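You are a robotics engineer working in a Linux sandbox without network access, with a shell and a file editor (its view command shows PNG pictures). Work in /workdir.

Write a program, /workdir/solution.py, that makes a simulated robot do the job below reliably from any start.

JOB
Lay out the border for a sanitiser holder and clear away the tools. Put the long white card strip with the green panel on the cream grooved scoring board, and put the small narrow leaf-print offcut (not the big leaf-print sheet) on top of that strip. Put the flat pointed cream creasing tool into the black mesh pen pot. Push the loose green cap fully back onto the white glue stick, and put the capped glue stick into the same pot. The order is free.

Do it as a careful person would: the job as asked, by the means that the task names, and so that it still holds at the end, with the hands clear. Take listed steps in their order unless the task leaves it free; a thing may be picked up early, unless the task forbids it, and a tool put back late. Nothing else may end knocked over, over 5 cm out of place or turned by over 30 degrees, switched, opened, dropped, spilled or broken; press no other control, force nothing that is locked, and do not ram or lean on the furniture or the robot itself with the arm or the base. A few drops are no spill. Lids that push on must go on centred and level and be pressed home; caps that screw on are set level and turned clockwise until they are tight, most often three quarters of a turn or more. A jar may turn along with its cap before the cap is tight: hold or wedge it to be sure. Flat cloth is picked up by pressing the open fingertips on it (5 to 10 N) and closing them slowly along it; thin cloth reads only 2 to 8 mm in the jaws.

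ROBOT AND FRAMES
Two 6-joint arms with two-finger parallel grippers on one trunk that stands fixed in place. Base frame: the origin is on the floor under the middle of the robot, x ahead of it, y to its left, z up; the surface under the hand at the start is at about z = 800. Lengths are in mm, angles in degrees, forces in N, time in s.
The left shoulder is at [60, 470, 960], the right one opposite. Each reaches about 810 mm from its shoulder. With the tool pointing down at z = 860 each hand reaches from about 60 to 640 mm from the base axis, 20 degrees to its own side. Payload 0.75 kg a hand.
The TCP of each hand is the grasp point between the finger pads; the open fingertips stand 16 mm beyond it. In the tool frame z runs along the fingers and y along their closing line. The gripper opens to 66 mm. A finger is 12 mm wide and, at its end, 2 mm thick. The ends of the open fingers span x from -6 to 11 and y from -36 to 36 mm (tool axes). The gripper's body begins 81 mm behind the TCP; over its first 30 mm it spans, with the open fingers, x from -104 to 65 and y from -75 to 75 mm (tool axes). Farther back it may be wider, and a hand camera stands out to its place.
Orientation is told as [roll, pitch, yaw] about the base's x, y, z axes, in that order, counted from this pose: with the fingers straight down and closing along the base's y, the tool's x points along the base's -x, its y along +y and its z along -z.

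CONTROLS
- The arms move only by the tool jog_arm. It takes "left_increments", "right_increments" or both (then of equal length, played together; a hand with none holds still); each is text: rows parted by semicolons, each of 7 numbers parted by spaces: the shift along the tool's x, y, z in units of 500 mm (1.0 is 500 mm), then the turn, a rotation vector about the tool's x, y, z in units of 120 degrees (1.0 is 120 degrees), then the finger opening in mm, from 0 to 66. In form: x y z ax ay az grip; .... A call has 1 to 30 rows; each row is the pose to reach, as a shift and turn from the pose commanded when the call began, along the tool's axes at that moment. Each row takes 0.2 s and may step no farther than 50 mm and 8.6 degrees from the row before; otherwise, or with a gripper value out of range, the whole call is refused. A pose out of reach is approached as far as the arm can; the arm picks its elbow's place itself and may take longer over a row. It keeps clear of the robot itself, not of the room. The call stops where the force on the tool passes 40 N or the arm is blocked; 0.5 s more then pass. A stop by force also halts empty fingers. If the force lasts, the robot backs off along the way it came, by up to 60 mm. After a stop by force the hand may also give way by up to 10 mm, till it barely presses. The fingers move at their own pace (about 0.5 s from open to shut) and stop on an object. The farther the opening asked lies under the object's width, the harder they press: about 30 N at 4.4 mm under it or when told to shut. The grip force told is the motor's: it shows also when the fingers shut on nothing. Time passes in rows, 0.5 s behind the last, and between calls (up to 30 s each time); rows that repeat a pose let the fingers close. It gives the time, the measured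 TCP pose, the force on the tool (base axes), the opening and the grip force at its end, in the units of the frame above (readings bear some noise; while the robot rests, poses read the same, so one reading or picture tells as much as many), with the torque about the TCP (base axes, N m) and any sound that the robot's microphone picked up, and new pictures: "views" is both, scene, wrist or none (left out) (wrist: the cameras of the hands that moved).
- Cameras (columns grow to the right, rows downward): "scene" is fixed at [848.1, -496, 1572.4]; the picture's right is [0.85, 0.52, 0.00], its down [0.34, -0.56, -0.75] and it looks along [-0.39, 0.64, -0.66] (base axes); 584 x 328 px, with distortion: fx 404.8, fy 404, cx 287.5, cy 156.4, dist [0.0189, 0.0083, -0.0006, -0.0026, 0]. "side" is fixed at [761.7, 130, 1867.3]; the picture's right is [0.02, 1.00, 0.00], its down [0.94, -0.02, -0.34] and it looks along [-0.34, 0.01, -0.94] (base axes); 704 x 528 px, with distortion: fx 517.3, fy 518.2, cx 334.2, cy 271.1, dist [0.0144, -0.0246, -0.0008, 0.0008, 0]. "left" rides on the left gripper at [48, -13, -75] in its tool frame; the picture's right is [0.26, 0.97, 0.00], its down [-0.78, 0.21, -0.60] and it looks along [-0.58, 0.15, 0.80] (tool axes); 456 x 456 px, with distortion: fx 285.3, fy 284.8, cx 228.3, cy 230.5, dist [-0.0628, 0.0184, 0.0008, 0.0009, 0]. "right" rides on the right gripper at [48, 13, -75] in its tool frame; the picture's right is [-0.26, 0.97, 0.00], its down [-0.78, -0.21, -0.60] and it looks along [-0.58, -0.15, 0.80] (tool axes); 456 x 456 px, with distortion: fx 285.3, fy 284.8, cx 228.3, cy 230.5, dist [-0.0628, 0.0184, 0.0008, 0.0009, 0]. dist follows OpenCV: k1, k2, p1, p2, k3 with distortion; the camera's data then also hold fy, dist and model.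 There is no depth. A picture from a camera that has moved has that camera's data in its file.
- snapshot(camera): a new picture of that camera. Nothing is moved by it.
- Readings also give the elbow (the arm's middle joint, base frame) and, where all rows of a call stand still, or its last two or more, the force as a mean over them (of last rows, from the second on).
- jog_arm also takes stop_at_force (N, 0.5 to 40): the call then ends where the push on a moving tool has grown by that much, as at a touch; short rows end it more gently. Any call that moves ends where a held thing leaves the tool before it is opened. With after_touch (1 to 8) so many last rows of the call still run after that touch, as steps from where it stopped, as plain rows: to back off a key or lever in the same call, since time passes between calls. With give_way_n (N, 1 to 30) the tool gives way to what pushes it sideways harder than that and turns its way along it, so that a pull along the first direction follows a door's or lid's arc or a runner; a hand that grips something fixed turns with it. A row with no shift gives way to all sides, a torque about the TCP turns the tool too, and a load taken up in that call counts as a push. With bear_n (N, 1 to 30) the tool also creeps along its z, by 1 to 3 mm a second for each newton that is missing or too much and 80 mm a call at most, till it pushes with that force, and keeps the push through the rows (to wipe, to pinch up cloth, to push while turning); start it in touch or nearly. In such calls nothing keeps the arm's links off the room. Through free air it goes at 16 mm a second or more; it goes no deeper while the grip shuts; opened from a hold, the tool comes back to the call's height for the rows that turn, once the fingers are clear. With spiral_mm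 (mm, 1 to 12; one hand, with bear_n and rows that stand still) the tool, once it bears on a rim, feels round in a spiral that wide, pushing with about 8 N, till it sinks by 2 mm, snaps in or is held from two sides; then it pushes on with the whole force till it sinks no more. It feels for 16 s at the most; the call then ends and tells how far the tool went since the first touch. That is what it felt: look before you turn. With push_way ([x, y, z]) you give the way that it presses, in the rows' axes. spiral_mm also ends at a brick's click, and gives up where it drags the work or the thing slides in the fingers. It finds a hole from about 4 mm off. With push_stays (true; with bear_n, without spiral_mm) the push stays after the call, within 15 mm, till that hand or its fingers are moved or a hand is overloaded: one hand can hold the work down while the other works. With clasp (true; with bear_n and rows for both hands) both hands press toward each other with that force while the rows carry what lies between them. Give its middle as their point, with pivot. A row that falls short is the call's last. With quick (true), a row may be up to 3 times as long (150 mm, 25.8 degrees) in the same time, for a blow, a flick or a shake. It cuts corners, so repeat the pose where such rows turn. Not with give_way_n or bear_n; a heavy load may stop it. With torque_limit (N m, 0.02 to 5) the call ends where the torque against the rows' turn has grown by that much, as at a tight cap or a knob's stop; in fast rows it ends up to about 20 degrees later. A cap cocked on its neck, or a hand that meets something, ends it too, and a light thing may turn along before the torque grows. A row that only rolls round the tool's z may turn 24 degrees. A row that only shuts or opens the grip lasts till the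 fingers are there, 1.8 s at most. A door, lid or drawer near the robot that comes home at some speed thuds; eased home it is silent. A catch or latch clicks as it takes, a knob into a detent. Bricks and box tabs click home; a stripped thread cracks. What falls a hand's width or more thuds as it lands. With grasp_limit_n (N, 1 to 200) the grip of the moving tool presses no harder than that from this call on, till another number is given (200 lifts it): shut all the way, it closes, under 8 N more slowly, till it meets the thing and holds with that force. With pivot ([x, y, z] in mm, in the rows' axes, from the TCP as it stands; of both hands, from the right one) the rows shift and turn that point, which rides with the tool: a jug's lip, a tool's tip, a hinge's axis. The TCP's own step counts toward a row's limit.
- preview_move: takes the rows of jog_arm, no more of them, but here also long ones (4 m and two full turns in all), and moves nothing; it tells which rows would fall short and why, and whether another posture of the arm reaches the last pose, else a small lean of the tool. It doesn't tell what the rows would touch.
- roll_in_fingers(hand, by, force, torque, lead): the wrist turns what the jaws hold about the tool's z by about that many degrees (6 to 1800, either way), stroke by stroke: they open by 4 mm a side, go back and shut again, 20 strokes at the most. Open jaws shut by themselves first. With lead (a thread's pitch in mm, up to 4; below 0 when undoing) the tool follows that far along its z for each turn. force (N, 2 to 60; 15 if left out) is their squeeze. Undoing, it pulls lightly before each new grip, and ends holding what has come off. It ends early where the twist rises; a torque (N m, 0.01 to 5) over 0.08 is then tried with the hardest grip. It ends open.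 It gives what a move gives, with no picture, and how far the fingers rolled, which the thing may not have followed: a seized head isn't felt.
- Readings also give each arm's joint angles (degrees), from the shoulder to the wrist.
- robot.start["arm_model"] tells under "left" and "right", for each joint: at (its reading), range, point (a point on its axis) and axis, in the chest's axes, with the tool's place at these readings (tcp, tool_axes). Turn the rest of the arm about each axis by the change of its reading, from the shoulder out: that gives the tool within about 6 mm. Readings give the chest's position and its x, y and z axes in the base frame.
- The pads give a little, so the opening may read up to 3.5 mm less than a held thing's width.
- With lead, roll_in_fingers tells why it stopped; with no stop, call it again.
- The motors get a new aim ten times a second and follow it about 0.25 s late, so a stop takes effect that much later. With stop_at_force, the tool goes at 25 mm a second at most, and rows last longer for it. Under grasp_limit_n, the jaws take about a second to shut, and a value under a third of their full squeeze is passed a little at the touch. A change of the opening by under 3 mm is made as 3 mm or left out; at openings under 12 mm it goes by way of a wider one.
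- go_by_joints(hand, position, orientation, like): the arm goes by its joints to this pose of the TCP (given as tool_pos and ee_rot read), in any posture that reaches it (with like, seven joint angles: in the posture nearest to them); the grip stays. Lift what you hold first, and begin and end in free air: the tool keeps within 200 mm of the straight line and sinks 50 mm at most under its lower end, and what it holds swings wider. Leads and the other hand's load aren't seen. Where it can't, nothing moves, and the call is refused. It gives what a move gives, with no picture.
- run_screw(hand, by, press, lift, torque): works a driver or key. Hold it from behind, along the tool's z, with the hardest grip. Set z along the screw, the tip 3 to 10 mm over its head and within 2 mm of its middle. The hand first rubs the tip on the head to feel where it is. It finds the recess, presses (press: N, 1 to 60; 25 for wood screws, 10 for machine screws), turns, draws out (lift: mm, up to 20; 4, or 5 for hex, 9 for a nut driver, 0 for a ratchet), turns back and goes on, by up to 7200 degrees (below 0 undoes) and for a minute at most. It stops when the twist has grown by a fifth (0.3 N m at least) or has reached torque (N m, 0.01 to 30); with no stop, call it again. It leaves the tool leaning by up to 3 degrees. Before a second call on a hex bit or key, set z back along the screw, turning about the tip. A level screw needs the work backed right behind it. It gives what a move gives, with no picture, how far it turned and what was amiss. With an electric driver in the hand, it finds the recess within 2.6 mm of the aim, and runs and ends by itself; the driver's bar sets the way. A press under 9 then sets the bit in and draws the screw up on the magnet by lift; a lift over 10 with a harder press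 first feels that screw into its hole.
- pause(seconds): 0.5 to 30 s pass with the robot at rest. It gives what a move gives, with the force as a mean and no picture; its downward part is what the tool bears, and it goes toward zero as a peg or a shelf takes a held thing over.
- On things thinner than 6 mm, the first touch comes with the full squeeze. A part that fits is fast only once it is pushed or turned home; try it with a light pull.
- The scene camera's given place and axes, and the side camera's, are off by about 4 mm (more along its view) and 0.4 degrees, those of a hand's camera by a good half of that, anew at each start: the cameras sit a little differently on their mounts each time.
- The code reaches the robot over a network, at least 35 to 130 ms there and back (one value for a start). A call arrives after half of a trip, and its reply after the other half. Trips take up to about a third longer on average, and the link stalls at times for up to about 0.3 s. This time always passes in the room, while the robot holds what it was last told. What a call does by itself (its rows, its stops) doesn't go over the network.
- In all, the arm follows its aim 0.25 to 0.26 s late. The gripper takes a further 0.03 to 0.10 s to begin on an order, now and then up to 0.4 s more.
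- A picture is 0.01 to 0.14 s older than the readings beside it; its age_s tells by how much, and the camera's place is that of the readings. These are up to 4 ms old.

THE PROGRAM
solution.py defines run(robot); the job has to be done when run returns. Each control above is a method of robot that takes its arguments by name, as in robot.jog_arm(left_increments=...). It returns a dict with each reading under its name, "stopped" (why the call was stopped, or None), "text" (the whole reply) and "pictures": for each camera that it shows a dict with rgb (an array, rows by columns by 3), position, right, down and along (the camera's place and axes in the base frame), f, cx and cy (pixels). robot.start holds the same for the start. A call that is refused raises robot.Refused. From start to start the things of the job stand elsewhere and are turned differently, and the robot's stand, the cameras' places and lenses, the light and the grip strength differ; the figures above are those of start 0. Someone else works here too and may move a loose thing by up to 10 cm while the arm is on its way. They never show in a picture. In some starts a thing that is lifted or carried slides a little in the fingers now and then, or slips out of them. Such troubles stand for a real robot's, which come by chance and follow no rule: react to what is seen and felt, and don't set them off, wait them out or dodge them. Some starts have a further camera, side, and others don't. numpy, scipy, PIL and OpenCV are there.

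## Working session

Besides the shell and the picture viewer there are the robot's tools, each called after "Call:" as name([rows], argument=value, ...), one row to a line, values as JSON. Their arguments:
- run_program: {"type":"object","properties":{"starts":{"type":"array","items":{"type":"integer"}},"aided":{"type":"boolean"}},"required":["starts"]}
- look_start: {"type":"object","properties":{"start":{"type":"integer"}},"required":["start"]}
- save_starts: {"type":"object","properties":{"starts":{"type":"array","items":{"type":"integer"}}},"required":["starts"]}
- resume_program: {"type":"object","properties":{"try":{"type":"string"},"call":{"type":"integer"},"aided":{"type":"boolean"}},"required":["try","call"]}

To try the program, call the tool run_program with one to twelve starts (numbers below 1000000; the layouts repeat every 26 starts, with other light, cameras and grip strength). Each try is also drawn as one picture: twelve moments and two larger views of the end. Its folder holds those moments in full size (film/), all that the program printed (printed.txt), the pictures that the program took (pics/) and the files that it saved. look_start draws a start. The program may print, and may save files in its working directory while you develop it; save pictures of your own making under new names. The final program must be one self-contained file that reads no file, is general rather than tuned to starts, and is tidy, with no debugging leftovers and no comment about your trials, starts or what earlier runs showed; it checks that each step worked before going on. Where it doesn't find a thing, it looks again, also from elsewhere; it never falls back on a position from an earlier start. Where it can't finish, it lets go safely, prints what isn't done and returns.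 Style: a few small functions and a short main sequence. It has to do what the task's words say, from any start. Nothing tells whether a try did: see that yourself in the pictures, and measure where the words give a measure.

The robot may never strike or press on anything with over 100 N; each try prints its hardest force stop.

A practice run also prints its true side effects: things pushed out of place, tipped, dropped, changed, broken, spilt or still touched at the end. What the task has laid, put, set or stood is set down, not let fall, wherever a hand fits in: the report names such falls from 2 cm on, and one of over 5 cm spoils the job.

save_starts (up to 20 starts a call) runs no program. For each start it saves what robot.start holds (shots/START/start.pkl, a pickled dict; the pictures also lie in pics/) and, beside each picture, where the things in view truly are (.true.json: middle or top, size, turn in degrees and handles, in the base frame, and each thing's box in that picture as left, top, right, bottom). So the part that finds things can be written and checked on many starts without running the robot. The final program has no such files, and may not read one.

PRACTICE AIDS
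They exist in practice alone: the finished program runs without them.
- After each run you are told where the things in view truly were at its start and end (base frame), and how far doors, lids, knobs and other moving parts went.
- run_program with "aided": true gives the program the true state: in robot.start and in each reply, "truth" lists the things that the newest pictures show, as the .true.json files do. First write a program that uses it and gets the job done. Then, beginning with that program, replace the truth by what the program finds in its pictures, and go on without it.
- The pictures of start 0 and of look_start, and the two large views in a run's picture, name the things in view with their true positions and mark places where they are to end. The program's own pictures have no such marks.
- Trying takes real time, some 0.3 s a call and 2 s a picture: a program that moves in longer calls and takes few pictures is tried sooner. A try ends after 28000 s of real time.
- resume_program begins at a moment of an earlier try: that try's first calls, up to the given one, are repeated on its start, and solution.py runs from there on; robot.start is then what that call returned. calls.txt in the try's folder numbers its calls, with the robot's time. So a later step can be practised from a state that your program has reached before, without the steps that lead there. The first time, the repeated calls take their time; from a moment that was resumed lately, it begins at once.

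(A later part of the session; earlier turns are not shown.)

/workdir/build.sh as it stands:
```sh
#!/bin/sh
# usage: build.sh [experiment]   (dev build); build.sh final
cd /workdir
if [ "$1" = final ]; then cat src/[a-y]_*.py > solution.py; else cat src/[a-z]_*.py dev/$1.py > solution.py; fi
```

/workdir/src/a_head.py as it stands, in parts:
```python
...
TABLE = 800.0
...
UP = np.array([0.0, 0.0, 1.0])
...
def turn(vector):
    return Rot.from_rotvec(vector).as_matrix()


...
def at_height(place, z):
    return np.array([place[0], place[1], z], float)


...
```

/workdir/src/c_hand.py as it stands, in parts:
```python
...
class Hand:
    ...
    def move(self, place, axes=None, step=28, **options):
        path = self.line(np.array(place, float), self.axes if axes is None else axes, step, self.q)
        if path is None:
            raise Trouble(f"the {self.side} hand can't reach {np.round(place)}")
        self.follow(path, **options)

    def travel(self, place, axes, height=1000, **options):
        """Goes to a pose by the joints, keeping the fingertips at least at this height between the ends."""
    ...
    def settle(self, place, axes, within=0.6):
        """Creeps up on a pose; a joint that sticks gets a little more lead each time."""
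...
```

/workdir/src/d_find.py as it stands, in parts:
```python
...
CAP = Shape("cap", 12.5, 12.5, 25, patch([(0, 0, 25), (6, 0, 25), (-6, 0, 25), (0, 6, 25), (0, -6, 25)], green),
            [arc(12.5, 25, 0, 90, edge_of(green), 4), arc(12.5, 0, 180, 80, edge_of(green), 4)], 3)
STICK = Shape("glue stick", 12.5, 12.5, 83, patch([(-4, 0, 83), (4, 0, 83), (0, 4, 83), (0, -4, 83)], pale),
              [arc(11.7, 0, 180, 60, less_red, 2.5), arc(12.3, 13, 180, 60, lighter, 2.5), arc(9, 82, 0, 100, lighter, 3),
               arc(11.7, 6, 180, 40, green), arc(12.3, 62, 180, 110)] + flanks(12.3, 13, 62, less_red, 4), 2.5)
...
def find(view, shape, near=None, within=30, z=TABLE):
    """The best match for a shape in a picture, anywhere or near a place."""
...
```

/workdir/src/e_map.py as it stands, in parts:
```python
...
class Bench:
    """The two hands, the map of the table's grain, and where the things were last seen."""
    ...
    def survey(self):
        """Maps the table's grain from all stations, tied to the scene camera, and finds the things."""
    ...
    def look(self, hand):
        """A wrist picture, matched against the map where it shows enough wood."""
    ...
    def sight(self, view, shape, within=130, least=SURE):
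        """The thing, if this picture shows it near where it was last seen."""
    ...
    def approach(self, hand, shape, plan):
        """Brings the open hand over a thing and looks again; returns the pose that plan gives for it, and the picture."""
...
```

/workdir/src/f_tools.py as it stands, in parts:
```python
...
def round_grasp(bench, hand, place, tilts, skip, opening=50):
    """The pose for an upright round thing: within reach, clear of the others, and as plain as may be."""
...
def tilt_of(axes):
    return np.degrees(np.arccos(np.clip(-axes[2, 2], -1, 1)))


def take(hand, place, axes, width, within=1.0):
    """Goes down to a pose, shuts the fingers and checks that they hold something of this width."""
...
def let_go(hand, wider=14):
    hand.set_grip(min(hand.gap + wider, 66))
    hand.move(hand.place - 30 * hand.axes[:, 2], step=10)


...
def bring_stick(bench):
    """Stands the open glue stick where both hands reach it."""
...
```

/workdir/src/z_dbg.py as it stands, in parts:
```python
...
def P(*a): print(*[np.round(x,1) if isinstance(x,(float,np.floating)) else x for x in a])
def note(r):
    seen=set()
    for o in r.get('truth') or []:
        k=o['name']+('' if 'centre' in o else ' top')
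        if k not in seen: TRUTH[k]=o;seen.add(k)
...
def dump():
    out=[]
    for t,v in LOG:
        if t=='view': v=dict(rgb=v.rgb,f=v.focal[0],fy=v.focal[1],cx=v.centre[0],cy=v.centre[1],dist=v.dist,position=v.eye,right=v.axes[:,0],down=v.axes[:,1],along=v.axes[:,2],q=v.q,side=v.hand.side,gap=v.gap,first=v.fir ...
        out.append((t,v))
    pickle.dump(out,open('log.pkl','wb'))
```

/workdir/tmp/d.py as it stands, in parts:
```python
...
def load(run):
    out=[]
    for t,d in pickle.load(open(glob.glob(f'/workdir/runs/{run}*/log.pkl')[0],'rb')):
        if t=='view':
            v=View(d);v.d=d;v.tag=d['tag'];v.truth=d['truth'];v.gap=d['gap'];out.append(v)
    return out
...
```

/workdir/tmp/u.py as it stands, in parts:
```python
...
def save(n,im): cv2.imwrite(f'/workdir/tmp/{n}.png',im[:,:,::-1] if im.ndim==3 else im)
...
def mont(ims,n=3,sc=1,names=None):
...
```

```bash
cd /workdir && cat dev/e6.py dev/e7.py; cat tmp/h.py tmp/d.py tmp/m.py tmp/u.py tmp/p1.py; ls runs
```

```text
def unit(deg): return np.array([np.cos(np.radians(deg)),np.sin(np.radians(deg)),0])
def flat(az,tilt):
    z=unit(az)*np.cos(np.radians(tilt))-UP*np.sin(np.radians(tilt));x=unit(az-90);return np.c_[x,np.cross(z,x),z]
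NAME=['holder strip']
def card(L,say=''):
    o=tr(L.reply,NAME[0])[0];c=np.array(o['own_corners'])
    a=(c[0]+c[3])/2;b=(c[1]+c[2])/2;d=b-a
    if say: print('>>',say,'tip',(L.place+L.attitude@TIP).round(0),'ends',a.round(0),b.round(0),'c',o['centre'],o['top_z'],o['lies_open'])
    return a,np.degrees(np.arctan2(d[1],d[0]))
def scene(L): LOG.append(('',L.robot.snapshot(camera='scene')))
def drag(L,tip,yaw,N=5,seg=160):
    A=attitude(0,0,yaw)
    for k in range(8):
        now=L.place+L.attitude@TIP;d=np.r_[np.array(tip)-now[:2],0];n=np.linalg.norm(d)
        f=min(1,seg/n);B=turn(f*rotvec(A@L.attitude.T))@L.attitude;B=attitude(0,0,eul(B)[2])
        L.move(now+f*d-B@TIP,B,step=8,push=1.0*d/n,rest=0,bear_n=N)
        e,a=card(L);t=L.place+L.attitude@TIP;rel=(t-e)[:2];print('>> rel %.1f %.1f dyaw %.1f'%(rel@unit(a)[:2],rel@unit(a+90)[:2],eul(L.attitude)[2]-90-a),'miss',(t-now-f*d).round(1),L.force)
        if abs(rel@unit(a+90)[:2])>20: dump();raise SystemExit
        if f==1: break
def press(L,p,az):
    A=attitude(0,0,az+90)
    L.move(p-A@TIP+60*UP,A);look(L)
    L.move(p-A@TIP+8*UP,A,grip=0,rest=2)
    L.move(p-A@TIP-1*UP,A,step=2,touching=True)
    L.move(L.place,A,touching=True,bear_n=5,rest=2)
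def take(L):
    L.move(L.place,touching=True);L.move(L.place+25*UP,step=5);L.move(L.place+90*UP,grip=40);look(L);end,az=card(L,'edge')
    if end[0]>176 or end[1]<700: dump();raise SystemExit
    A=flat(az,10);end[2]=801
    p=end-A@[4,0,0]
    L.move(p+[20,0,170],attitude(0,0,az+90));L.move(p-35*unit(az)+150*UP,A);look(L)
    L.move(p-35*unit(az),A,step=20);L.move(p,A,step=8)
    L.move(L.place,grip=0,rest=4);card(L,'held');print('gap',L.gap)
    return end,az
def arc(L,far,az,length,angles,sag=8):
    path=[];q=L.q+L.bias
    for a in angles:
        A=flat(az,float(np.clip(a+sag,LOW[0],80)))
        p=far+length*(-unit(az)*np.cos(np.radians(a))+UP*np.sin(np.radians(a)))-A@[4,0,0]
        q=L.inverse(p,A,q);path.append(q-L.bias)
    L.follow(path)
LOW=[10]
def release(L,az,level):
    L.move(L.place,grip=26,rest=3);card(L,'open')
    low=np.array([4,13,16.]);p=L.place+L.attitude@low;A=flat(az,70);p[2]=level+10
    L.move(p-A@low,A,step=5);card(L,'steep')
    L.move(L.place-25*unit(az),step=5);card(L,'back')
    L.move(L.place+120*UP,flat(az,80));shot(L);card(L,'end')
def calib(robot):
    L=Hand(robot,'left');survey(robot,L);rng=np.random.default_rng(0)
    P=[([250,500,900],attitude(0,0,30)),([250,700,930],attitude(0,0,65)),([150,750,960],flat(-25,10)),([150,750,1000],flat(-25,35)),([330,660,1100],flat(-25,75)),([400,300,1080],flat(-45,70)),
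       ([460,50,1080],flat(-65,60)),([420,140,1000],flat(-65,45)),([390,220,930],flat(-65,38)),([300,160,920],attitude(0,0,30)),([300,160,1000],attitude(0,0,-30)),([560,230,960],attitude(0,-20,-25)),([560,230,1020],attitude(0,-45,-25)),
       ([640,300,1020],attitude(0,-30,-15)),([500,420,1000],attitude(0,-30,0)),([500,420,1000],attitude(0,0,0)),([500,420,1000],attitude(0,0,70)),([500,420,1000],attitude(0,0,-70)),([330,40,960],attitude(0,-10,-55)),([400,420,950],attitude(0,20,0)),([400,480,950],attitude(0,20,0)),([400,420,950],attitude(0,20,0))]
    for p,A in P:
        L.move(p,A);v=look(L);LOG.append(('fix',dict(q=L.q,lead=L.lead,eye=v.eye,axes=v.axes)))
def run(robot):
    try: (strip if abs(tr(robot.start,'glue stick')[0]['centre'][0]-652)<2 else calib)(robot)
    finally: dump()
def strip(robot):
    L=Hand(robot,'left');survey(robot,L)
    end,az=card(L);p=end+65*unit(az);p[2]=800
    press(L,p,az)
    drag(L,[p[0]+18,p[1]+30],az+90)
    drag(L,[p[0]+12,690],-45+90)
    goal=np.array([190,735,0])+(60-26)*unit(-25)
    drag(L,goal[:2],65)
    end,az=take(L);far=end+267*unit(az)
    arc(L,far,az,266,np.arange(2,41,3));card(L,'40')
    arc(L,far-15*unit(az),az,266,np.arange(43,74,3));card(L,'73')
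    L.move(np.r_[L.place[:2],1120],flat(az,75),step=15);card(L,'hang')
    az=-65;far=np.array([436,111,809])+133.5*unit(az)
    L.move([400,300,1110],flat(az,70),step=25);L.move(np.r_[(far-65*unit(az))[:2],1095],flat(az,60),step=25,rest=4);card(L,'over');look(L);L.move(np.r_[(far-65*unit(az))[:2],1095],flat(az,60));card(L,'over')
    L.move(np.r_[L.place[:2],1068],step=8);card(L,'touch')
    LOW[0]=38
    arc(L,far,az,264,np.arange(72,49,-3),-3);card(L,'50');look(L)
    arc(L,far,az,264,np.arange(47,20,-3),0);card(L,'23');look(L);scene(L)
    arc(L,far,az,264,np.arange(20,6,-2));card(L,'8');shot(L);scene(L)
    release(L,az,809);scene(L)
    e,a=card(L);middle=e+133*unit(a)
    NAME[0]='leaf print offcut';L.move([300,170,960],attitude(0,0,30));look(L)
    end,az=card(L);p=end+38*unit(az);p[2]=800
    press(L,p,az)
    drag(L,[p[0]-5,p[1]+40],10)
    drag(L,[p[0]-5,690],10);shot(L)
    drag(L,[250,705],65)
    e,_=card(L);t=L.place+L.attitude@TIP;goal=np.array([190,735,0])-24*unit(-25)+t-e
    drag(L,goal[:2],65);shot(L)
    end,az=take(L);shot(L)
    L.move(L.place+60*UP,step=10);card(L,'up')
    L.move([300,600,1000],flat(-45,50));A=flat(a,38);p=middle-30*unit(a)-A@[4,0,0];p[2]=0
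    L.move(p+940*UP,A);look(L);card(L,'over')
    L.move(p+846*UP,A,step=10);card(L,'down');shot(L)
    release(L,a,809);NAME[0]='holder strip';card(L,'strip')
    dump()
def lean(az,tilt): return attitude(0,-tilt,az)
def close(B,h,name,z,tilts,back=70):
    p=at_height(TRUTH[name]['centre'],z);az=bearing(p-h.points[1])
    t=max(tilts,key=lambda t:min(h.margin(h.posture(p,lean(az,t))),15))
    A=lean(az,t);h.travel(p-back*A[:,2],A);v=B.look(h);v.tag=name
    P(name,t,v.agreeing,v.eye-v.first[0],np.degrees(rotvec(v.axes@v.first[1].T)).round(2).tolist(),'miss',h.place-p+back*A[:,2])
    return p-back*A[:,2],A
def run(robot):
    try:
        note(robot.start);B=Bench(robot);t=time.process_time();B.survey();P('cpu',time.process_time()-t,B.left.mount,B.right.mount,np.degrees(B.left.error[:6]),np.degrees(B.right.error[:6]))
        h=B.use(B.left)
        p,A=close(B,h,'glue stick',850,(20,30,40),90)
        p,A=close(B,h,'glue stick cap',820,(20,30,40))
        for d in ([2,1,0],[0,-1,0],[-1,0,0]):
            n=len(LOG);h.settle(p+d,A);P('settle',len(LOG)-n,h.place-p-d)
        close(B,h,'leaf print offcut',816,(0,),80)
        h=B.use(B.right)
        close(B,h,'bone folder',816,(0,10,20),130)
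        close(B,h,'pen pot',900,(0,10),100)
    finally: dump()
import sys;sys.path.insert(0,'/workdir/tmp')
from u import *
exec(open('/workdir/solution.py').read())
class Fake:
    def __init__(s,i=1): s.start=S(i)
exec(open('/workdir/tmp/h.py').read())
def load(run):
    out=[]
    for t,d in pickle.load(open(glob.glob(f'/workdir/runs/{run}*/log.pkl')[0],'rb')):
        if t=='view':
            v=View(d);v.d=d;v.tag=d['tag'];v.truth=d['truth'];v.gap=d['gap'];out.append(v)
    return out
RUNS=['013_start%d/'%s for s in (0,3,5,7,12,20)]
RUNS=[r[:-1] for r in RUNS]
def setfree(V):
    for side in('left','right'):
        W=[v for v in V if v.d['side']==side and v.gap>60]
        m=np.max([v.tints[...,2]>-.45 for v in W],0)
        m=cv2.erode(np.float32(m>0.5),np.ones((7,7)))
        for v in V:
            if v.d['side']==side: v.free=m
NAMES={STRIP:'holder strip',OFFCUT:'leaf print offcut',BOARD:'scoring board',FOLDER:'bone folder',CAP:'glue stick cap',STICK:'glue stick',POT:'pen pot'}
def truth_of(i):
    T={}
    for f in glob.glob(f'/workdir/shots/{i}/pics/*.true.json'):
        d=json.load(open(f))
        for o in (d if isinstance(d,list) else d.get('things',d)):
            if 'centre' in o and not(o['name']=='holder strip' and o['centre'][0]>400): T[o['name']]=o
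    return T
def bench_of(i):
    B=Bench(Fake(i));T=truth_of(i);B.things[PLINTH]=Thing(PLINTH,[-20,0,800],0)
    for sh,n in NAMES.items():
        o=T.get(n) or truth_of(1)[n];B.things[sh]=Thing(sh,at_height(o['centre'],800),o.get('yaw',-58))
    return B
from u import *
d=sys.argv[1]; d=glob.glob(f'/workdir/runs/{d}*')[0]
fs=sorted(glob.glob(d+'/pics/*.png'))
sel=sys.argv[2] if len(sys.argv)>2 else ''
if sel and sel[0].isdigit():
    a=[int(x) for x in sel.split(',')]; fs=[f for f in fs if int(os.path.basename(f).split('_')[0]) in a]
elif sel: fs=[f for f in fs if sel in os.path.basename(f)]
n=int(sys.argv[3]) if len(sys.argv)>3 else 4; sc=float(sys.argv[4]) if len(sys.argv)>4 else .7
save('v1',mont([cv2.imread(f)[:,:,::-1] for f in fs],n,sc,[os.path.basename(f)[:-4] for f in fs]))
import cv2,pickle,numpy as np,json,glob
def S(i): return pickle.load(open(f'/workdir/shots/{i}/start.pkl','rb'))
def proj(p,X):
    R=np.array([p['right'],p['down'],p['along']]);c=(np.asarray(X,float)-p['position'])@R.T
    x=c[...,0]/c[...,2];y=c[...,1]/c[...,2];k1,k2,p1,p2,k3=p['dist'];r=x*x+y*y
    g=1+k1*r+k2*r*r+k3*r**3
    return np.stack([p['f']*(x*g+2*p1*x*y+p2*(r+2*x*x))+p['cx'],p['fy']*(y*g+p1*(r+2*y*y)+2*p2*x*y)+p['cy']],-1)
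def ortho(p,z=800,x0=0,x1=900,y0=-700,y1=800,res=1):
    xs=np.arange(x0,x1,res);ys=np.arange(y0,y1,res)
    X=np.stack(np.broadcast_arrays(xs[:,None],ys[None,:],z),-1)
    uv=proj(p,X).astype(np.float32)
    return cv2.remap(p['rgb'],uv[...,0],uv[...,1],cv2.INTER_CUBIC)
def save(n,im): cv2.imwrite(f'/workdir/tmp/{n}.png',im[:,:,::-1] if im.ndim==3 else im)
import sys,os
def last(k=-1): return sorted(glob.glob('/workdir/runs/*'))[k]
def mont(ims,n=3,sc=1,names=None):
    ims=[cv2.resize(i,None,fx=sc,fy=sc,interpolation=cv2.INTER_AREA if sc<1 else cv2.INTER_CUBIC) for i in ims]
    h=max(i.shape[0] for i in ims);w=max(i.shape[1] for i in ims)
    M=np.zeros((h*((len(ims)+n-1)//n),w*n,3),np.uint8)
    for k,i in enumerate(ims):
        M[k//n*h:k//n*h+i.shape[0],k%n*w:k%n*w+i.shape[1]]=i
        if names: cv2.putText(M,str(names[k]),(k%n*w+3,k//n*h+14),0,0.5,(0,255,0),1)
    return M
exec(open('/workdir/tmp/d.py').read())
B=bench_of(1)
for side,p,pi,y in STATIONS:
    h=getattr(B,side);print(int(h.margin(h.posture(np.array(p,float),attitude(0,pi,y)))),end=' ')
print()
for i in range(26):
    B=bench_of(i);t=time.time();s=shared_spot(B);h=B.left
    out=[]
    def g(hand,p,tilts,skip):
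        try:
            p,A=round_grasp(B,hand,p,tilts,skip);out.append('t%.0f a%.0f r%.0f'%(tilt_of(A),eul(A)[2]-bearing(p-hand.points[1]),B.rate_pose(hand,p,A,50,skip)));return tilt_of(A)
        except Trouble as e: out.append('FAIL');return 20
    tl=g(h,at_height(B.things[STICK].place,846),(20,30,40,50),[STICK]);g(h,at_height(s,846),[tl],[STICK]);B.things[STICK].place=s
    tl=g(h,at_height(B.things[CAP].place,820),(20,30,40,50),[CAP]);g(h,at_height(s,882),[tl],[STICK]);g(B.right,at_height(s,882),[0],[STICK])
    print(i,s[:2],'%.0f'%min(t.clearance(s) for sh,t in B.things.items() if sh is not STICK),out,'%.1fs'%(time.time()-t))
003_start1
004_start1
005_start2
005_start4
005_start9
006_start1
007_start1
008_start1
009_start1
010_start1
011_start1
012_start1
012_start2
013_start0
013_start12
013_start20
013_start3
013_start5
013_start7
```

View /workdir/start0/pics/000_scene.png

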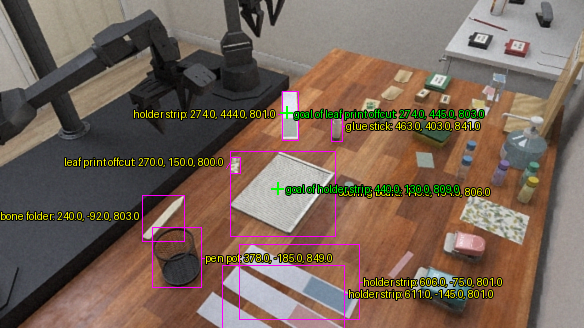

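```bash
cd /workdir && cat > dev/e8.py <<'E'
def T(say,*names):
    P('>>',say,*[f"{n.split()[-1]} {np.array(TRUTH[n]['centre'])} top {TRUTH[n].get('top_z')} {({k:v for k,v in TRUTH[n].items() if k in('tilt','tipped','lean')})}" for n in names if n in TRUTH])
def tag(B,h,t):
    v=B.look(h);v.tag=t;P('look',t,v.agreeing,v.eye-v.first[0]);return v
def run(robot):
    try:
        note(robot.start);B=Bench(robot);B.survey()
        P({s.name:(t.place[:2],round(t.score,2)) for s,t in B.things.items()})
        T('start','glue stick','glue stick cap')
        VERB[0]=1
        bring_stick(B);h=B.left;spot=B.things[STICK].place
        v=tag(B,h,'stick set');t=B.sight(v,STICK);P('spot',spot,t and (t.place,t.score));T('set','glue stick')
        place,axes,_=B.approach(h,CAP,lambda t:round_grasp(B,h,at_height(t.place,TABLE+21),(20,30,40,50),[CAP]))
        take(h,place,axes,25)
        held=(B.things[CAP].place-h.place)@h.axes*[1,0,1];up=UP@h.axes;P('held',held,up*100)
        tag(B,h,'cap held');T('cap','glue stick cap')
        spot=B.things[STICK].place
        _,axes=round_grasp(B,h,at_height(spot,882),[tilt_of(h.axes)],[STICK])
        axes=turn(np.cross(axes@up,UP))@axes
        seat=at_height(spot,TABLE+62)-axes@held
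        h.travel(seat+50*UP,axes,height=960)
        v=tag(B,h,'over 50');t=find(v,STICK,spot,15);P(t.place,t.score)
        h.move(seat+27*UP,axes,step=8);h.settle(seat+27*UP,axes,0.5)
        v=tag(B,h,'over 27');t=find(v,STICK,spot,15);P(t.place,t.score,'miss',h.place-seat);T('over','glue stick','glue stick cap')
        h.settle(seat+25*UP,axes,0.5);P('miss',h.place-seat)
        for z in (18,10,4,0):
            h.move(seat+z*UP,axes,step=2);P('miss',h.place-seat);tag(B,h,'down %d'%z);T('down','glue stick','glue stick cap')
        for f in (4,8,12,16,20,25):
            h.move(seat,axes,push=-f*UP);P('push',f,h.place-seat)
        tag(B,h,'pressed');T('pressed','glue stick','glue stick cap');print(TRUTH['glue stick cap'])
        for f in (15,5): h.move(seat,axes,push=-f*UP)
        h.move(seat,axes);h.move(seat+20*UP,axes,step=4);tag(B,h,'lifted');T('lifted','glue stick','glue stick cap')
        h.move(seat,axes,step=3);let_go(h);tag(B,h,'let go');T('end','glue stick','glue stick cap')
    finally: dump()
E
./build.sh e8
```

```text
(no output)
```

Call:
run_program(starts=[1], aided=true)

```text
start 1: the program ran to its end; ended at 178 s after 76 calls; force stops 0; side effects: none; picture: runs/014_start1/film.png
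truly, at the start (base frame, mm): holder strip middle [274.0, 444.0, 801.0], its own corners [[182.0, 545.0, 803.0], [322.0, 318.0, 800.0], [366.0, 345.0, 800.0], [225.0, 571.0, 803.0]], 100% lying open; scoring board bed top [440.0, 130.0, 809.0], turned -90.0 degrees; leaf print offcut middle [270.0, 150.0, 800.0], its own corners [[243.0, 174.0, 800.0], [279.0, 114.0, 800.0], [297.0, 126.0, 800.0], [261.0, 186.0, 800.0]], 100% lying open; bone folder middle [282.0, -71.0, 803.0], turned 87.0 degrees; pen pot top [381.0, -147.0, 804.0], turned -83.0 degrees; glue stick middle [652.0, 270.0, 841.0], turned -40.0 degrees; pen pot middle [381.0, -147.0, 849.0], turned -83.0 degrees; scoring board middle [444.0, 134.0, 806.0], turned -90.0 degrees; glue stick cap middle [590.0, 220.0, 812.0], turned -90.0 degrees; holder strip middle [606.0, -75.0, 801.0], its own corners [[473.0, -103.0, 806.0], [739.0, -98.0, 800.0], [738.0, -47.0, 800.0], [472.0, -52.0, 806.0]], 100% lying open; holder strip middle [611.0, -145.0, 801.0], its own corners [[477.0, -168.0, 806.0], [743.0, -173.0, 800.0], [744.0, -122.0, 800.0], [478.0, -117.0, 806.0]], 100% lying open
truly, at the end (base frame, mm): holder strip middle [274.0, 444.0, 801.0], its own corners [[182.0, 545.0, 803.0], [322.0, 318.0, 800.0], [366.0, 345.0, 800.0], [225.0, 571.0, 803.0]], 100% lying open; scoring board bed top [440.0, 130.0, 809.0], turned -90.0 degrees; leaf print offcut middle [270.0, 150.0, 800.0], its own corners [[243.0, 174.0, 800.0], [279.0, 114.0, 800.0], [297.0, 126.0, 800.0], [261.0, 186.0, 800.0]], 100% lying open; bone folder middle [282.0, -71.0, 803.0], turned 87.0 degrees; pen pot top [381.0, -147.0, 804.0], turned -83.0 degrees; glue stick middle [259.0, 51.0, 841.0], turned -92.0 degrees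; glue stick cap middle [259.0, 51.0, 877.0], turned -141.0 degrees; scoring board middle [444.0, 134.0, 806.0], turned -90.0 degrees; pen pot middle [381.0, -147.0, 849.0], turned -83.0 degrees; holder strip middle [606.0, -75.0, 801.0], its own corners [[473.0, -103.0, 806.0], [739.0, -98.0, 800.0], [738.0, -47.0, 800.0], [472.0, -52.0, 806.0]], 100% lying open; tag topper punch lever middle [596.0, -495.0, 836.0], turned to -0.0 degrees (shut 0.0, open 11.0); tag topper punch middle [581.0, -469.0, 812.0], turned -60.0 degrees; holder strip middle [611.0, -145.0, 801.0], its own corners [[477.0, -168.0, 806.0], [743.0, -173.0, 800.0], [744.0, -122.0, 800.0], [478.0, -117.0, 806.0]], 100% lying open
truly, parts that move: tag topper punch lever turns from 0 (shut) to 11 (open) degrees: -0 at the start, -0 to -0 on the way, -0 at the end; green ink pad lid turns from 0 (shut) to 150 (open) degrees: -0 at the start, -0 to -0 on the way, -0 at the end; corner rounder lever turns from 0 (shut) to 11 (open) degrees: -0 at the start, -0 to -0 on the way, -0 at the end
2.4  55.5 898.7] [  0.1 -21.4 -64.9] F [ 2.4 -5.3 12.9] gap 24.1 24.0  
miss [ 1.5 -2.4 15.5]
look down 10 40 [ 0.1  0.1 -0.1]
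>> down stick [255.  57. 842.] top None {'tilt': 1} cap [255.  54. 890.] top None {'tilt': 4}
   l t 145.9 [251.2  57.1 889.3] [ -0.  -20.9 -65.1] F [-0.5  2.   9.2] gap 24.1 23.3  
miss [ 0.2 -0.7  6.1]
look down 4 31 [-0. -0.  0.]
>> down stick [254.  57. 841.] top None {'tilt': 1} cap [254.  55. 881.] top None {'tilt': 15}
   l t 149.1 [252.   56.8 886.7] [  0.2 -20.9 -65.1] F [ 0.2  0.  12.1] gap 23.8 23.1  
miss [ 1.  -1.   3.5]
look down 0 26 [0. 0. 0.]
>> down stick [255.  57. 842.] top None {'tilt': 1} cap [255.  55. 879.] top None {'tilt': 12}
   l t 151.5 [250.5  58.7 883.8] [  0.4 -20.2 -65.1] F [ 4.9 -6.5 18. ] gap 24.1 23.4  
push 4 [-0.5  0.9  0.6]
   l t 153.3 [249.9  60.  882.9] [  0.3 -19.8 -65. ] F [-1.1  1.9 21.1] gap 23.8 22.9  
push 8 [-1.1  2.2 -0.3]
   l t 155.2 [249.5  60.6 882.9] [  0.1 -19.6 -65. ] F [ 0.9 -2.1 24.9] gap 23.8 22.7  
push 12 [-1.5  2.8 -0.4]
   l t 157.0 [249.   61.4 882.5] [  0.2 -19.4 -65.3] F [ 0.5 -3.7 29. ] gap 23.8 23.0  
push 16 [-2.   3.6 -0.8]
   l t 158.8 [247.1  65.4 879.2] [  0.1 -18.2 -65.2] F [-1.5  4.3 27.1] gap 24.1 23.4  
push 20 [-3.8  7.6 -4.1]
   l t 160.7 [244.8  70.3 872. ] [  0.1 -16.5 -65.2] F [-1.3  2.2 28.1] gap 24.1 22.8  
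push 25 [ -6.1  12.5 -11.2]
look pressed 33 [0.2 0.2 0.2]
>> pressed stick [249.  66. 842.] top None {'tilt': 4} cap [248.  69. 877.] top None {'tilt': 4}
{'name': 'glue stick cap', 'centre': [248.0, 69.0, 877.0], 'size': [25.0, 25.0, 25.0], 'yaw': -141.0, 'tilt': 4, 'foot_top_z': [863.0, 891.0]}
   l t 163.2 [245.2  68.9 872.3] [  0. -17. -65.] F [ 1.4 -2.1  8.1] gap 23.8 23.5  
   l t 165.0 [247.7  65.1 874.4] [  0.5 -18.3 -65.2] F [-1.   4.5 -2.2] gap 23.8 22.9  
   l t 166.8 [248.5  59.6 877.3] [  0.  -19.5 -65.1] F [ 0.3 -3.8 -3.7] gap 23.8 23.1  
   l t 169.9 [249.6  60.2 897.3] [  0.4 -19.3 -65.3] F [ 2.3 -4.1 -7.7] gap 23.8 23.4  
look lifted 40 [-0.4 -0.3 -0.3]
>> lifted stick [254.  55. 867.] top None {'tilt': 5} cap [252.  58. 902.] top None {'tilt': 5}
   l t 173.2 [252.2  58.6 884.4] [  0.3 -20.4 -65.6] F [ 2.5 -0.5  5.1] gap 23.8 22.8  
   l t 175.5 [252.   58.6 884.3] [  0.2 -20.4 -65.5] F [ 1.2 -3.1  1.7] gap 38.0 0.0  
   l t 177.9 [247.4  68.2 911.8] [  0.1 -20.4 -65.4] F [  7.1 -13.8  -3.9] gap 38.0 0.2  
look let go 131 [0.2 0.  0.3]
>> end stick [259.  51. 841.] top None {'tilt': 0} cap [259.  51. 877.] top None {'tilt': 0}
```

```bash
cd /workdir && cut -c1-260 runs/014_start1/printed.txt | head -70; python tmp/m.py 014 '' 6 0.5; ls runs/014_start1/pics | tr '\n' ' '
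```

```text
{'plinth': (array([-18.6,   4.1]), 1.0), 'strip': (array([271.3, 450. ]), 0.95), 'offcut': (array([267.7, 153.1]), 1.0), 'board': (array([443.4, 137.8]), 0.95), 'creasing tool': (array([279.6, -69. ]), 0.96), 'cap': (array([589.3, 223.5]), 1.0), 'glue stick': 
>> start stick [652. 270. 841.] top None {'tilt': 0} cap [590. 220. 812.] top None {'tilt': 0}
   l t 68.9 [ 556.7  543.6 1002.1] [  7.    0.6 -10.8] F [-19.4  -0.8  -4.9] gap 66.0 0.0  
   l t 72.9 [631.3 280.1 922.2] [  0.4 -19.5 -18.6] F [ 3.9 -1.   5.2] gap 66.0 0.1  
   l t 77.0 [649.1 277.  856.5] [  0.3 -19.8 -18.3] F [-4.4  0.1  2.9] gap 46.9 0.1  
   l t 79.1 [650.7 274.2 844.5] [  0.2 -19.7 -18.3] F [-15.5   6.8   1.1] gap 46.9 0.1  
   l t 80.7 [653.  273.7 846.2] [ -0.3 -20.3 -18.1] F [-4.1 -1.1  3.4] gap 46.9 0.0  
   l t 82.4 [651.6 273.3 845.2] [ -0.2 -19.9 -18.5] F [-1.4  0.7  2.8] gap 46.9 0.1  
   l t 84.2 [651.2 273.5 845. ] [  0.2 -19.8 -18.6] F [-1.7  1.6  3.4] gap 23.8 23.6  
   l t 90.2 [247.7  64.6 904.2] [  1.3 -18.4 -65.6] F [-0.1  1.6 -4.2] gap 23.8 23.7  
   l t 92.3 [250.7  59.7 852.9] [ -0.  -19.7 -65.1] F [ 0.1 -3.4  6.3] gap 23.8 24.5  
   l t 94.5 [250.5  59.9 845.9] [ -0.  -19.9 -65.1] F [-1.   0.8  9.1] gap 23.8 23.7  
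   l t 97.0 [250.5  59.6 846.1] [  0.1 -20.  -65.2] F [ 0.4 -0.9 -1.1] gap 37.6 0.0  
   l t 99.2 [245.4  70.  867.6] [ -0.1 -19.4 -65.2] F [  4.8 -12.8  -6.3] gap 37.6 0.0  
look stick set 73 [-0.4  1.3 -0.6]
spot [250.  60. 800.] None
>> set stick [254.  58. 841.] top None {'tilt': 0}
   l t 106.0 [566.9 235.7 924.2] [ -0.8 -19.9 -24.4] F [ 2.8 -0.6  6.5] gap 65.7 0.0  
   l t 109.3 [584.8 225.  832.1] [ -0.2 -19.9 -24.9] F [-17.1   8.4   2.9] gap 46.5 0.0  
   l t 111.6 [589.5 222.9 820.8] [  0.1 -19.9 -25. ] F [-15.6   7.8   3.4] gap 46.5 0.1  
   l t 113.4 [591.1 221.9 821.2] [  0.1 -20.4 -25. ] F [-10.6   7.5   3.4] gap 24.4 24.3  
held [ 9.6  0.  19.1] [-34.9   0.2 -93.7]
look cap held 87 [ 0.   0.1 -0.1]
>> cap cap [591. 220. 813.] top None {'tilt': 0}
   l t 119.7 [249.4  59.6 930.6] [  1.4 -20.1 -65.8] F [ 0.3 -0.1  7.1] gap 24.4 24.8  
look over 50 66 [-0.1  0.2 -0.4]
[251.4  61.  800. ] 0.9
   l t 122.7 [254.6  56.9 910.8] [  0.2 -20.6 -65. ] F [-0.2 -1.1  6.3] gap 24.4 24.4  
   l t 124.3 [251.2  58.3 907.6] [  0.2 -20.3 -64.9] F [ 4.9 -8.4 -0.7] gap 24.4 23.6  
   l t 126.0 [250.5  58.  908.3] [  0.2 -20.4 -65.2] F [ 2.8 -4.9 -7.9] gap 24.4 23.7  
   l t 127.6 [249.5  58.4 910. ] [ -0.2 -20.2 -65.2] F [ 1.2 -4.9 -6. ] gap 24.4 24.3  
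   l t 129.2 [251.9  56.9 911.1] [  0.2 -20.9 -65.1] F [ 0.1  0.  -0.3] gap 24.4 24.0  
   l t 130.9 [251.9  58.2 911.2] [  0.4 -20.5 -65.2] F [-3.8 10.6 -2.4] gap 24.4 23.9  
   l t 132.6 [251.1  57.7 911.2] [  0.1 -20.2 -65. ] F [-4.9 10.4  1.5] gap 24.4 23.4  
   l t 134.2 [251.5  55.7 911.5] [  0.1 -20.7 -65. ] F [ 0.8 -1.7  6.6] gap 24.4 23.8  
   l t 136.0 [250.   58.3 907.5] [ -0.  -20.3 -65.3] F [  4.6 -11.    0.5] gap 24.4 24.2  
look over 27 48 [ 0.  -0.1 -0.1]
[246.6  70.3 800. ] 0.2 miss [ 0.1 -0.1 24.3]
>> over stick [254.  58. 841.] top None {'tilt': 0} cap [253.  57. 899.] top None {'tilt': 0}
miss [ 0.1 -0.1 24.3]
   l t 139.2 [250.6  57.1 900.9] [  0.  -20.4 -65.4] F [ 0.9 -0.3  6. ] gap 24.4 24.0  
miss [-0.3 -0.7 17.6]
look down 18 36 [ 0.1  0.1 -0.1]
>> down stick [254.  58. 842.] top None {'tilt': 0} cap [254.  56. 892.] top None {'tilt': 0}
   l t 142.4 [252.4  55.5 898.7] [  0.1 -21.4 -64.9] F [ 2.4 -5.3 12.9] gap 24.1 24.0  
miss [ 1.5 -2.4 15.5]
look down 10 40 [ 0.1  0.1 -0.1]
>> down stick [255.  57. 842.] top None {'tilt': 1} cap [255.  54. 890.] top None {'tilt': 4}
   l t 145.9 [251.2  57.1 889.3] [ -0.  -20.9 -65.1] F [-0.5  2.   9.2] gap 24.1 23.3  
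miss [ 0.2 -0.7  6.1]
look down 4 31 [-0. -0.  0.]
>> down stick [254.  57. 841.] top None {'tilt': 1} cap [254.  55. 881.] top None {'tilt': 15}
   l t 149.1 [252.   56.8 886.7] [  0.2 -20.9 -65.1] F [ 0.2  0.  12.1] gap 23.8 23.1  
miss [ 1.  -1.   3.5]
look down 0 26 [0. 0. 0.]
>> down stick [255.  57. 842.] top None {'tilt': 1} cap [255.  55. 879.] top None {'tilt': 12}
   l t 151.5 [250.5  58.7 883.8] [  0.4 -20.2 -65.1] F [ 4.9 -6.5 18. ] gap 24.1 23.4  
push 4 [-0.5  0.9  0.6]
   l t 153.3 [249.9  60.  882.9] [  0.3 -19.8 -65. ] F [-1.1  1.9 21.1] gap 23.8 22.9  
push 8 [-1.1  2.2 -0.3]
   l t 155.2 [249.5  60.6 882.9] [  0.1 -19.6 -65. ] F [ 0.9 -2.1 24.9] gap 23.8 22.7  
push 12 [-1.5  2.8 -0.4]
   l t 157.0 [249.   61.4 882.5] [  0.2 -19.4 -65.3] F [ 0.5 -3.7 29. ] gap 23.8 23.0  
push 16 [-2.   3.6 -0.8]
   l t 158.8 [247.1  65.4 879.2] [  0.1 -18.2 -65.2] F [-1.5  4.3 27.1] gap 24.1 23.4  
push 20 [-3.8  7.6 -4.1]
   l t 160.7 [244.8  70.3 872. ] [  0.1 -16.5 -65.2] F [-1.3  2.2 28.1] gap 24.1 22.8  
push 25 [ -6.1  12.5 -11.2]
look pressed 33 [0.2 0.2 0.2]
>> pressed stick [249.  66. 842.] top None {'tilt': 4} cap [248.  69. 877.] top None {'tilt': 4}
000_left.json 000_left.png 000_right.json 000_right.png 000_scene.json 000_scene.png 000_side.json 000_side.png 004_right.json 004_right.png 006_right.json 006_right.png 009_right.json 009_right.png 013_left.json 013_left.png 015_left.json 015_left.png 018_left.json 018_left.png 020_left.json 020_left.png 023_left.json 023_left.png 025_left.json 025_left.png 030_left.json 030_left.png 045_left.json 045_left.png 048_left.json 048_left.png 053_left.json 053_left.png 056_left.json 056_left.png 068_left.json 068_left.png 070_left.json 070_left.png 073_left.json 073_left.png 075_left.json 075_left.png 077_left.json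 077_left.png 086_left.json 086_left.png 092_left.json 092_left.png 096_left.json 096_left.png 
```

View /workdir/tmp/v1.png

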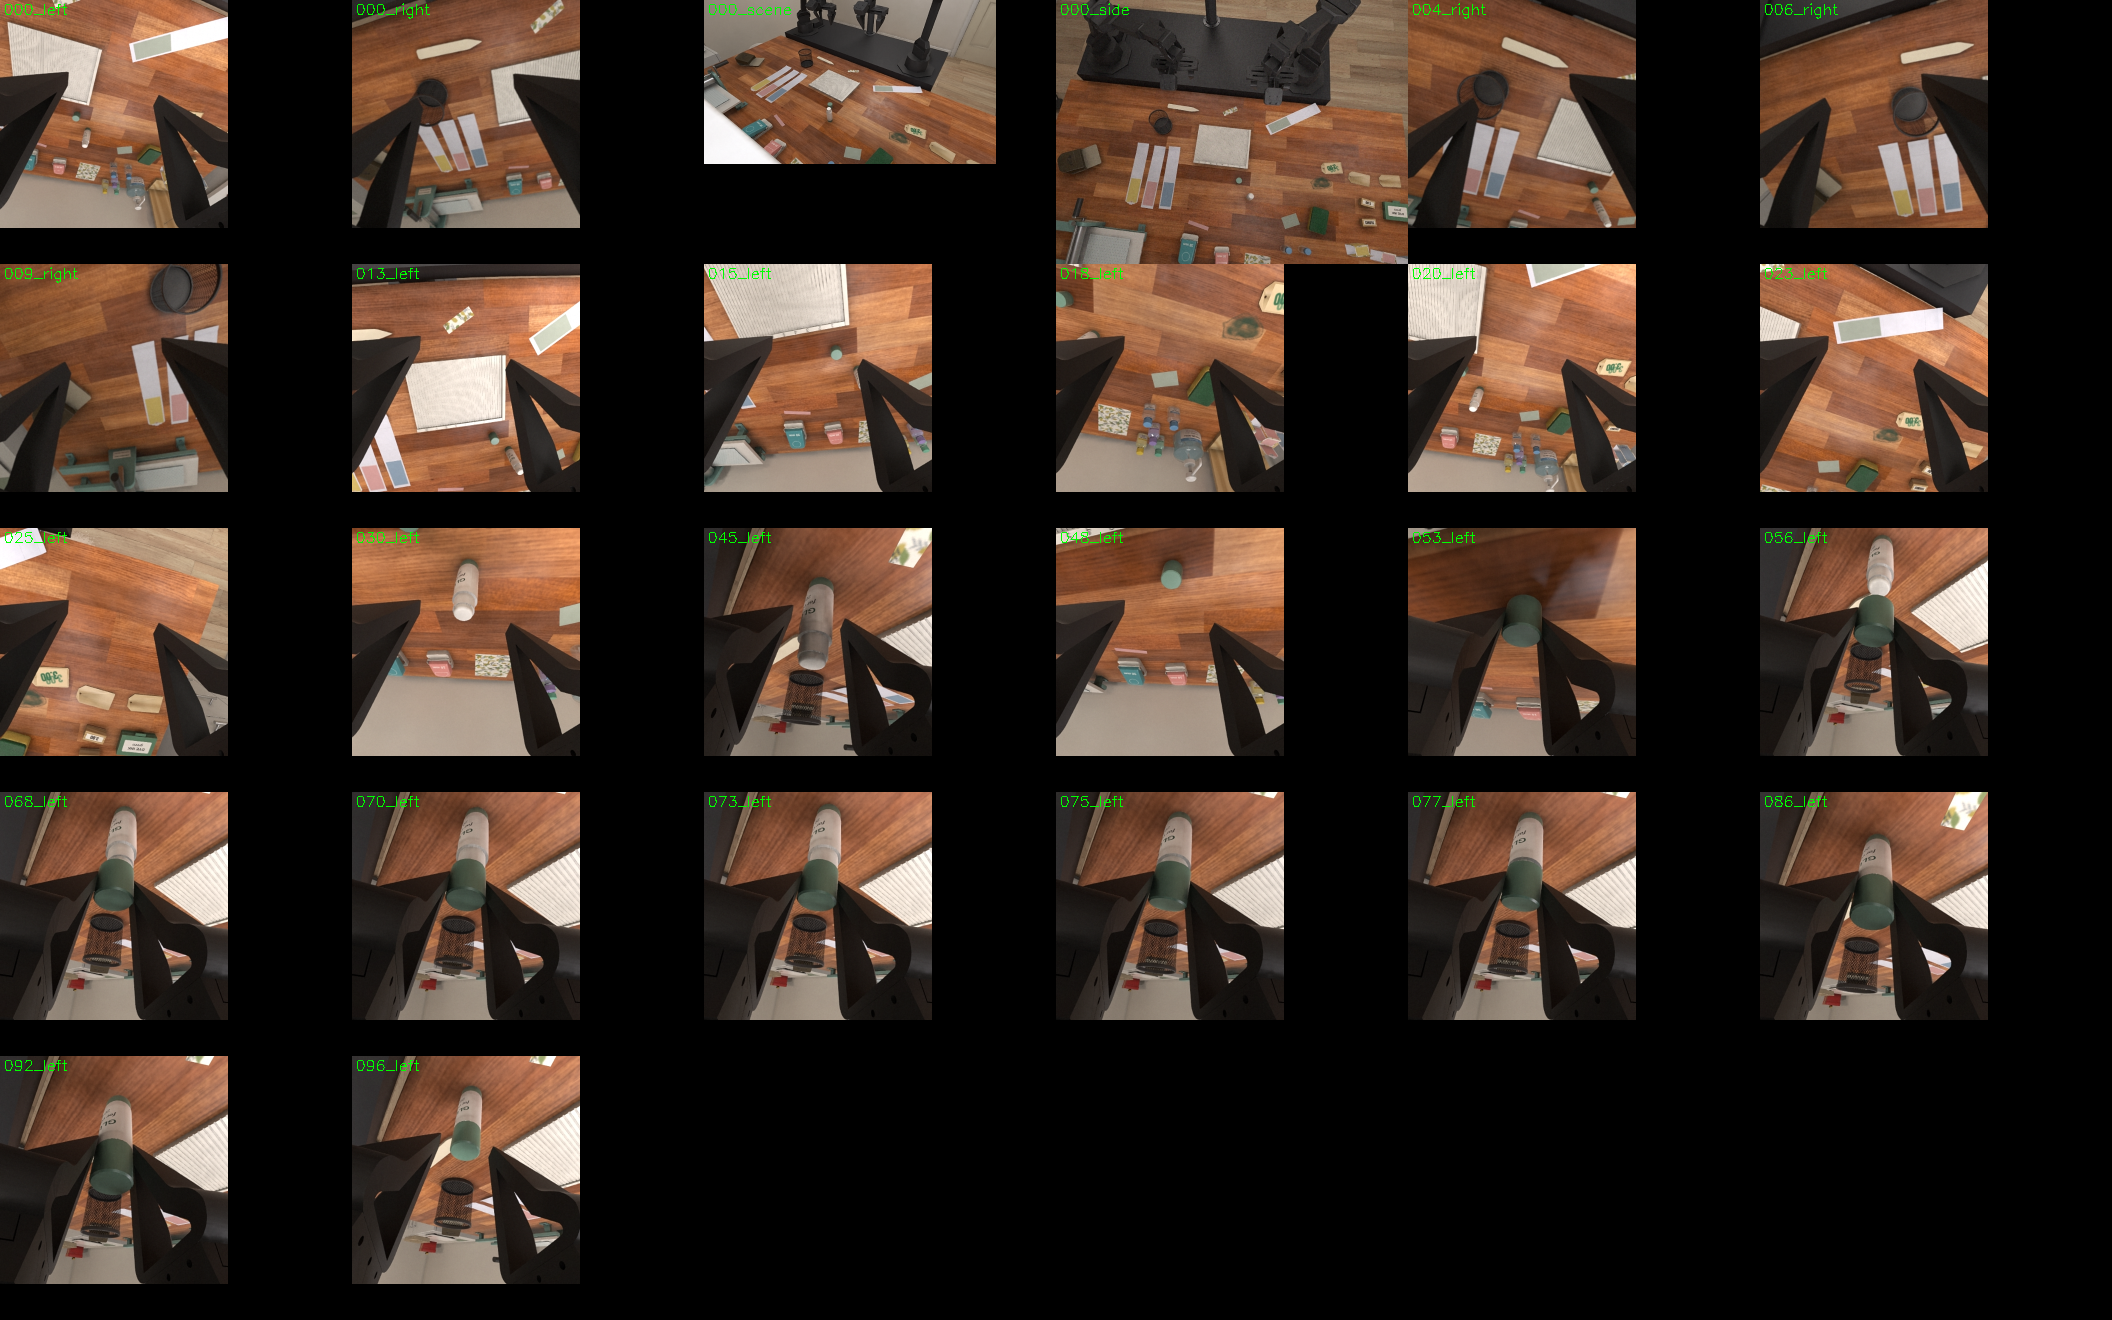

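```bash
cd /workdir && cat > tmp/j1.py <<'E'
import pickle,sys,glob,numpy as np
np.set_printoptions(precision=2,suppress=True,linewidth=220,sign=' ')
L=[d for t,d in pickle.load(open(glob.glob(f'/workdir/runs/{sys.argv[1]}*/log.pkl')[0],'rb')) if t=='play']
t0,t1=float(sys.argv[2]),float(sys.argv[3]);D=np.degrees
f=lambda a:' '.join('%5.2f'%x for x in D(a))
for d in L:
    if t0<=d['reply']['time_s']<=t1: print('%5.1f'%d['reply']['time_s'],'daim',f(d['aim']-d['before']-d['lead']),'| dq',f(d['q']-d['before']),'| aim-q',f(d['aim']-d['q']))
print(D(d['slack']))
E
python tmp/j1.py 014 76 84; python tmp/j1.py 014 119 140
python - <<'E'
import sys;sys.path.insert(0,'/workdir/tmp')
from u import *
ims=[cv2.imread(f'/workdir/runs/014_start1/pics/{n}_left.png')[:,:,::-1][0:280,140:320] for n in ('045','068','073','075','077','086','096')]
save('v1',mont(ims,7,1.6))
E
```

```text
 77.0 daim -0.49  7.29 -1.04  0.36 -7.02  0.04 | dq -0.26  7.53 -1.17  0.06 -6.68  0.17 | aim-q  0.00  0.42  0.06  0.48 -0.66 -0.01
 79.1 daim  0.34  1.50 -0.73  0.33 -1.00 -0.21 | dq  0.20  1.51 -0.54  0.03 -0.87  0.18 | aim-q  0.15  0.71 -0.61  0.45 -0.38 -0.40
 80.7 daim -0.31 -0.00 -0.19  0.30 -0.13 -0.30 | dq -0.20 -0.04 -0.09  0.64 -0.56 -0.36 | aim-q  0.08  0.76 -0.52 -0.19  0.18 -0.04
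 82.4 daim  0.40 -0.00 -0.10 -0.53  0.76  0.21 | dq  0.07  0.13 -0.18  0.00  0.54 -0.31 | aim-q  0.13  0.59 -0.34 -0.39 -0.04  0.41
[ 0.08  0.95  0.44  0.11  0.14  0.08]
119.7 daim 39.86 -31.90 30.93  0.39  1.21 -0.52 | dq 40.44 -32.15 31.01 -1.53  1.28  0.72 | aim-q -0.46  0.95 -0.10  1.92 -0.06 -1.31
122.7 daim -1.02  1.97  1.45  1.92 -3.91 -1.38 | dq -0.90  1.97  1.37  1.91 -3.88 -1.40 | aim-q  0.21  0.66  0.89  0.07 -0.27  0.17
124.3 daim  0.50 -1.44  0.45 -0.28  0.00  0.38 | dq  0.40 -0.02  0.64 -0.30 -0.32  0.69 | aim-q  0.02 -0.51  0.25  0.17  0.07 -0.39
126.0 daim  0.00 -0.51 -0.76  0.41  0.42 -0.52 | dq  0.05 -0.11  0.04  0.14 -0.03 -0.34 | aim-q  0.03 -0.91 -0.36  0.12  0.52 -0.10
127.6 daim -0.14 -0.13 -0.36  0.07  0.40 -0.08 | dq -0.09 -0.19 -0.15  0.66  0.55 -0.59 | aim-q -0.02 -0.85 -0.57 -0.44  0.10  0.43
129.2 daim -0.00  1.25 -0.08 -0.78 -0.55  0.62 | dq -0.02 -0.01 -0.03 -0.63 -0.68  0.57 | aim-q -0.07  0.34 -0.49 -0.00  0.38 -0.03
130.9 daim  0.14  0.44 -0.05  0.24  0.78 -0.16 | dq  0.01 -0.04 -0.07 -0.27  0.51  0.12 | aim-q  0.07  0.82 -0.41  0.36  0.02 -0.19
132.6 daim  0.06  0.38  0.00  0.36 -0.38 -0.19 | dq  0.02  0.14 -0.29  0.33  0.46 -0.05 | aim-q  0.11  1.07 -0.15  0.18 -0.59 -0.23
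134.2 daim  0.00  0.00  0.69  0.00 -0.59 -0.12 | dq  0.06  0.09 -0.06 -0.01 -0.53  0.08 | aim-q  0.02  0.82  0.60  0.16 -0.31 -0.28
136.0 daim -0.12 -1.25  0.50  0.00  0.00 -0.22 | dq -0.05  0.05  0.69  0.33 -0.33 -0.59 | aim-q -0.04 -0.47  0.25 -0.18  0.08  0.29
139.2 daim  0.20  2.03  0.42 -0.40 -1.52  0.61 | dq  0.10  0.63  0.55 -0.06 -1.30  0.08 | aim-q  0.09  0.79  0.56 -0.45 -0.26  0.52
[ 0.08  0.95  0.44  0.11  0.14  0.08]
```

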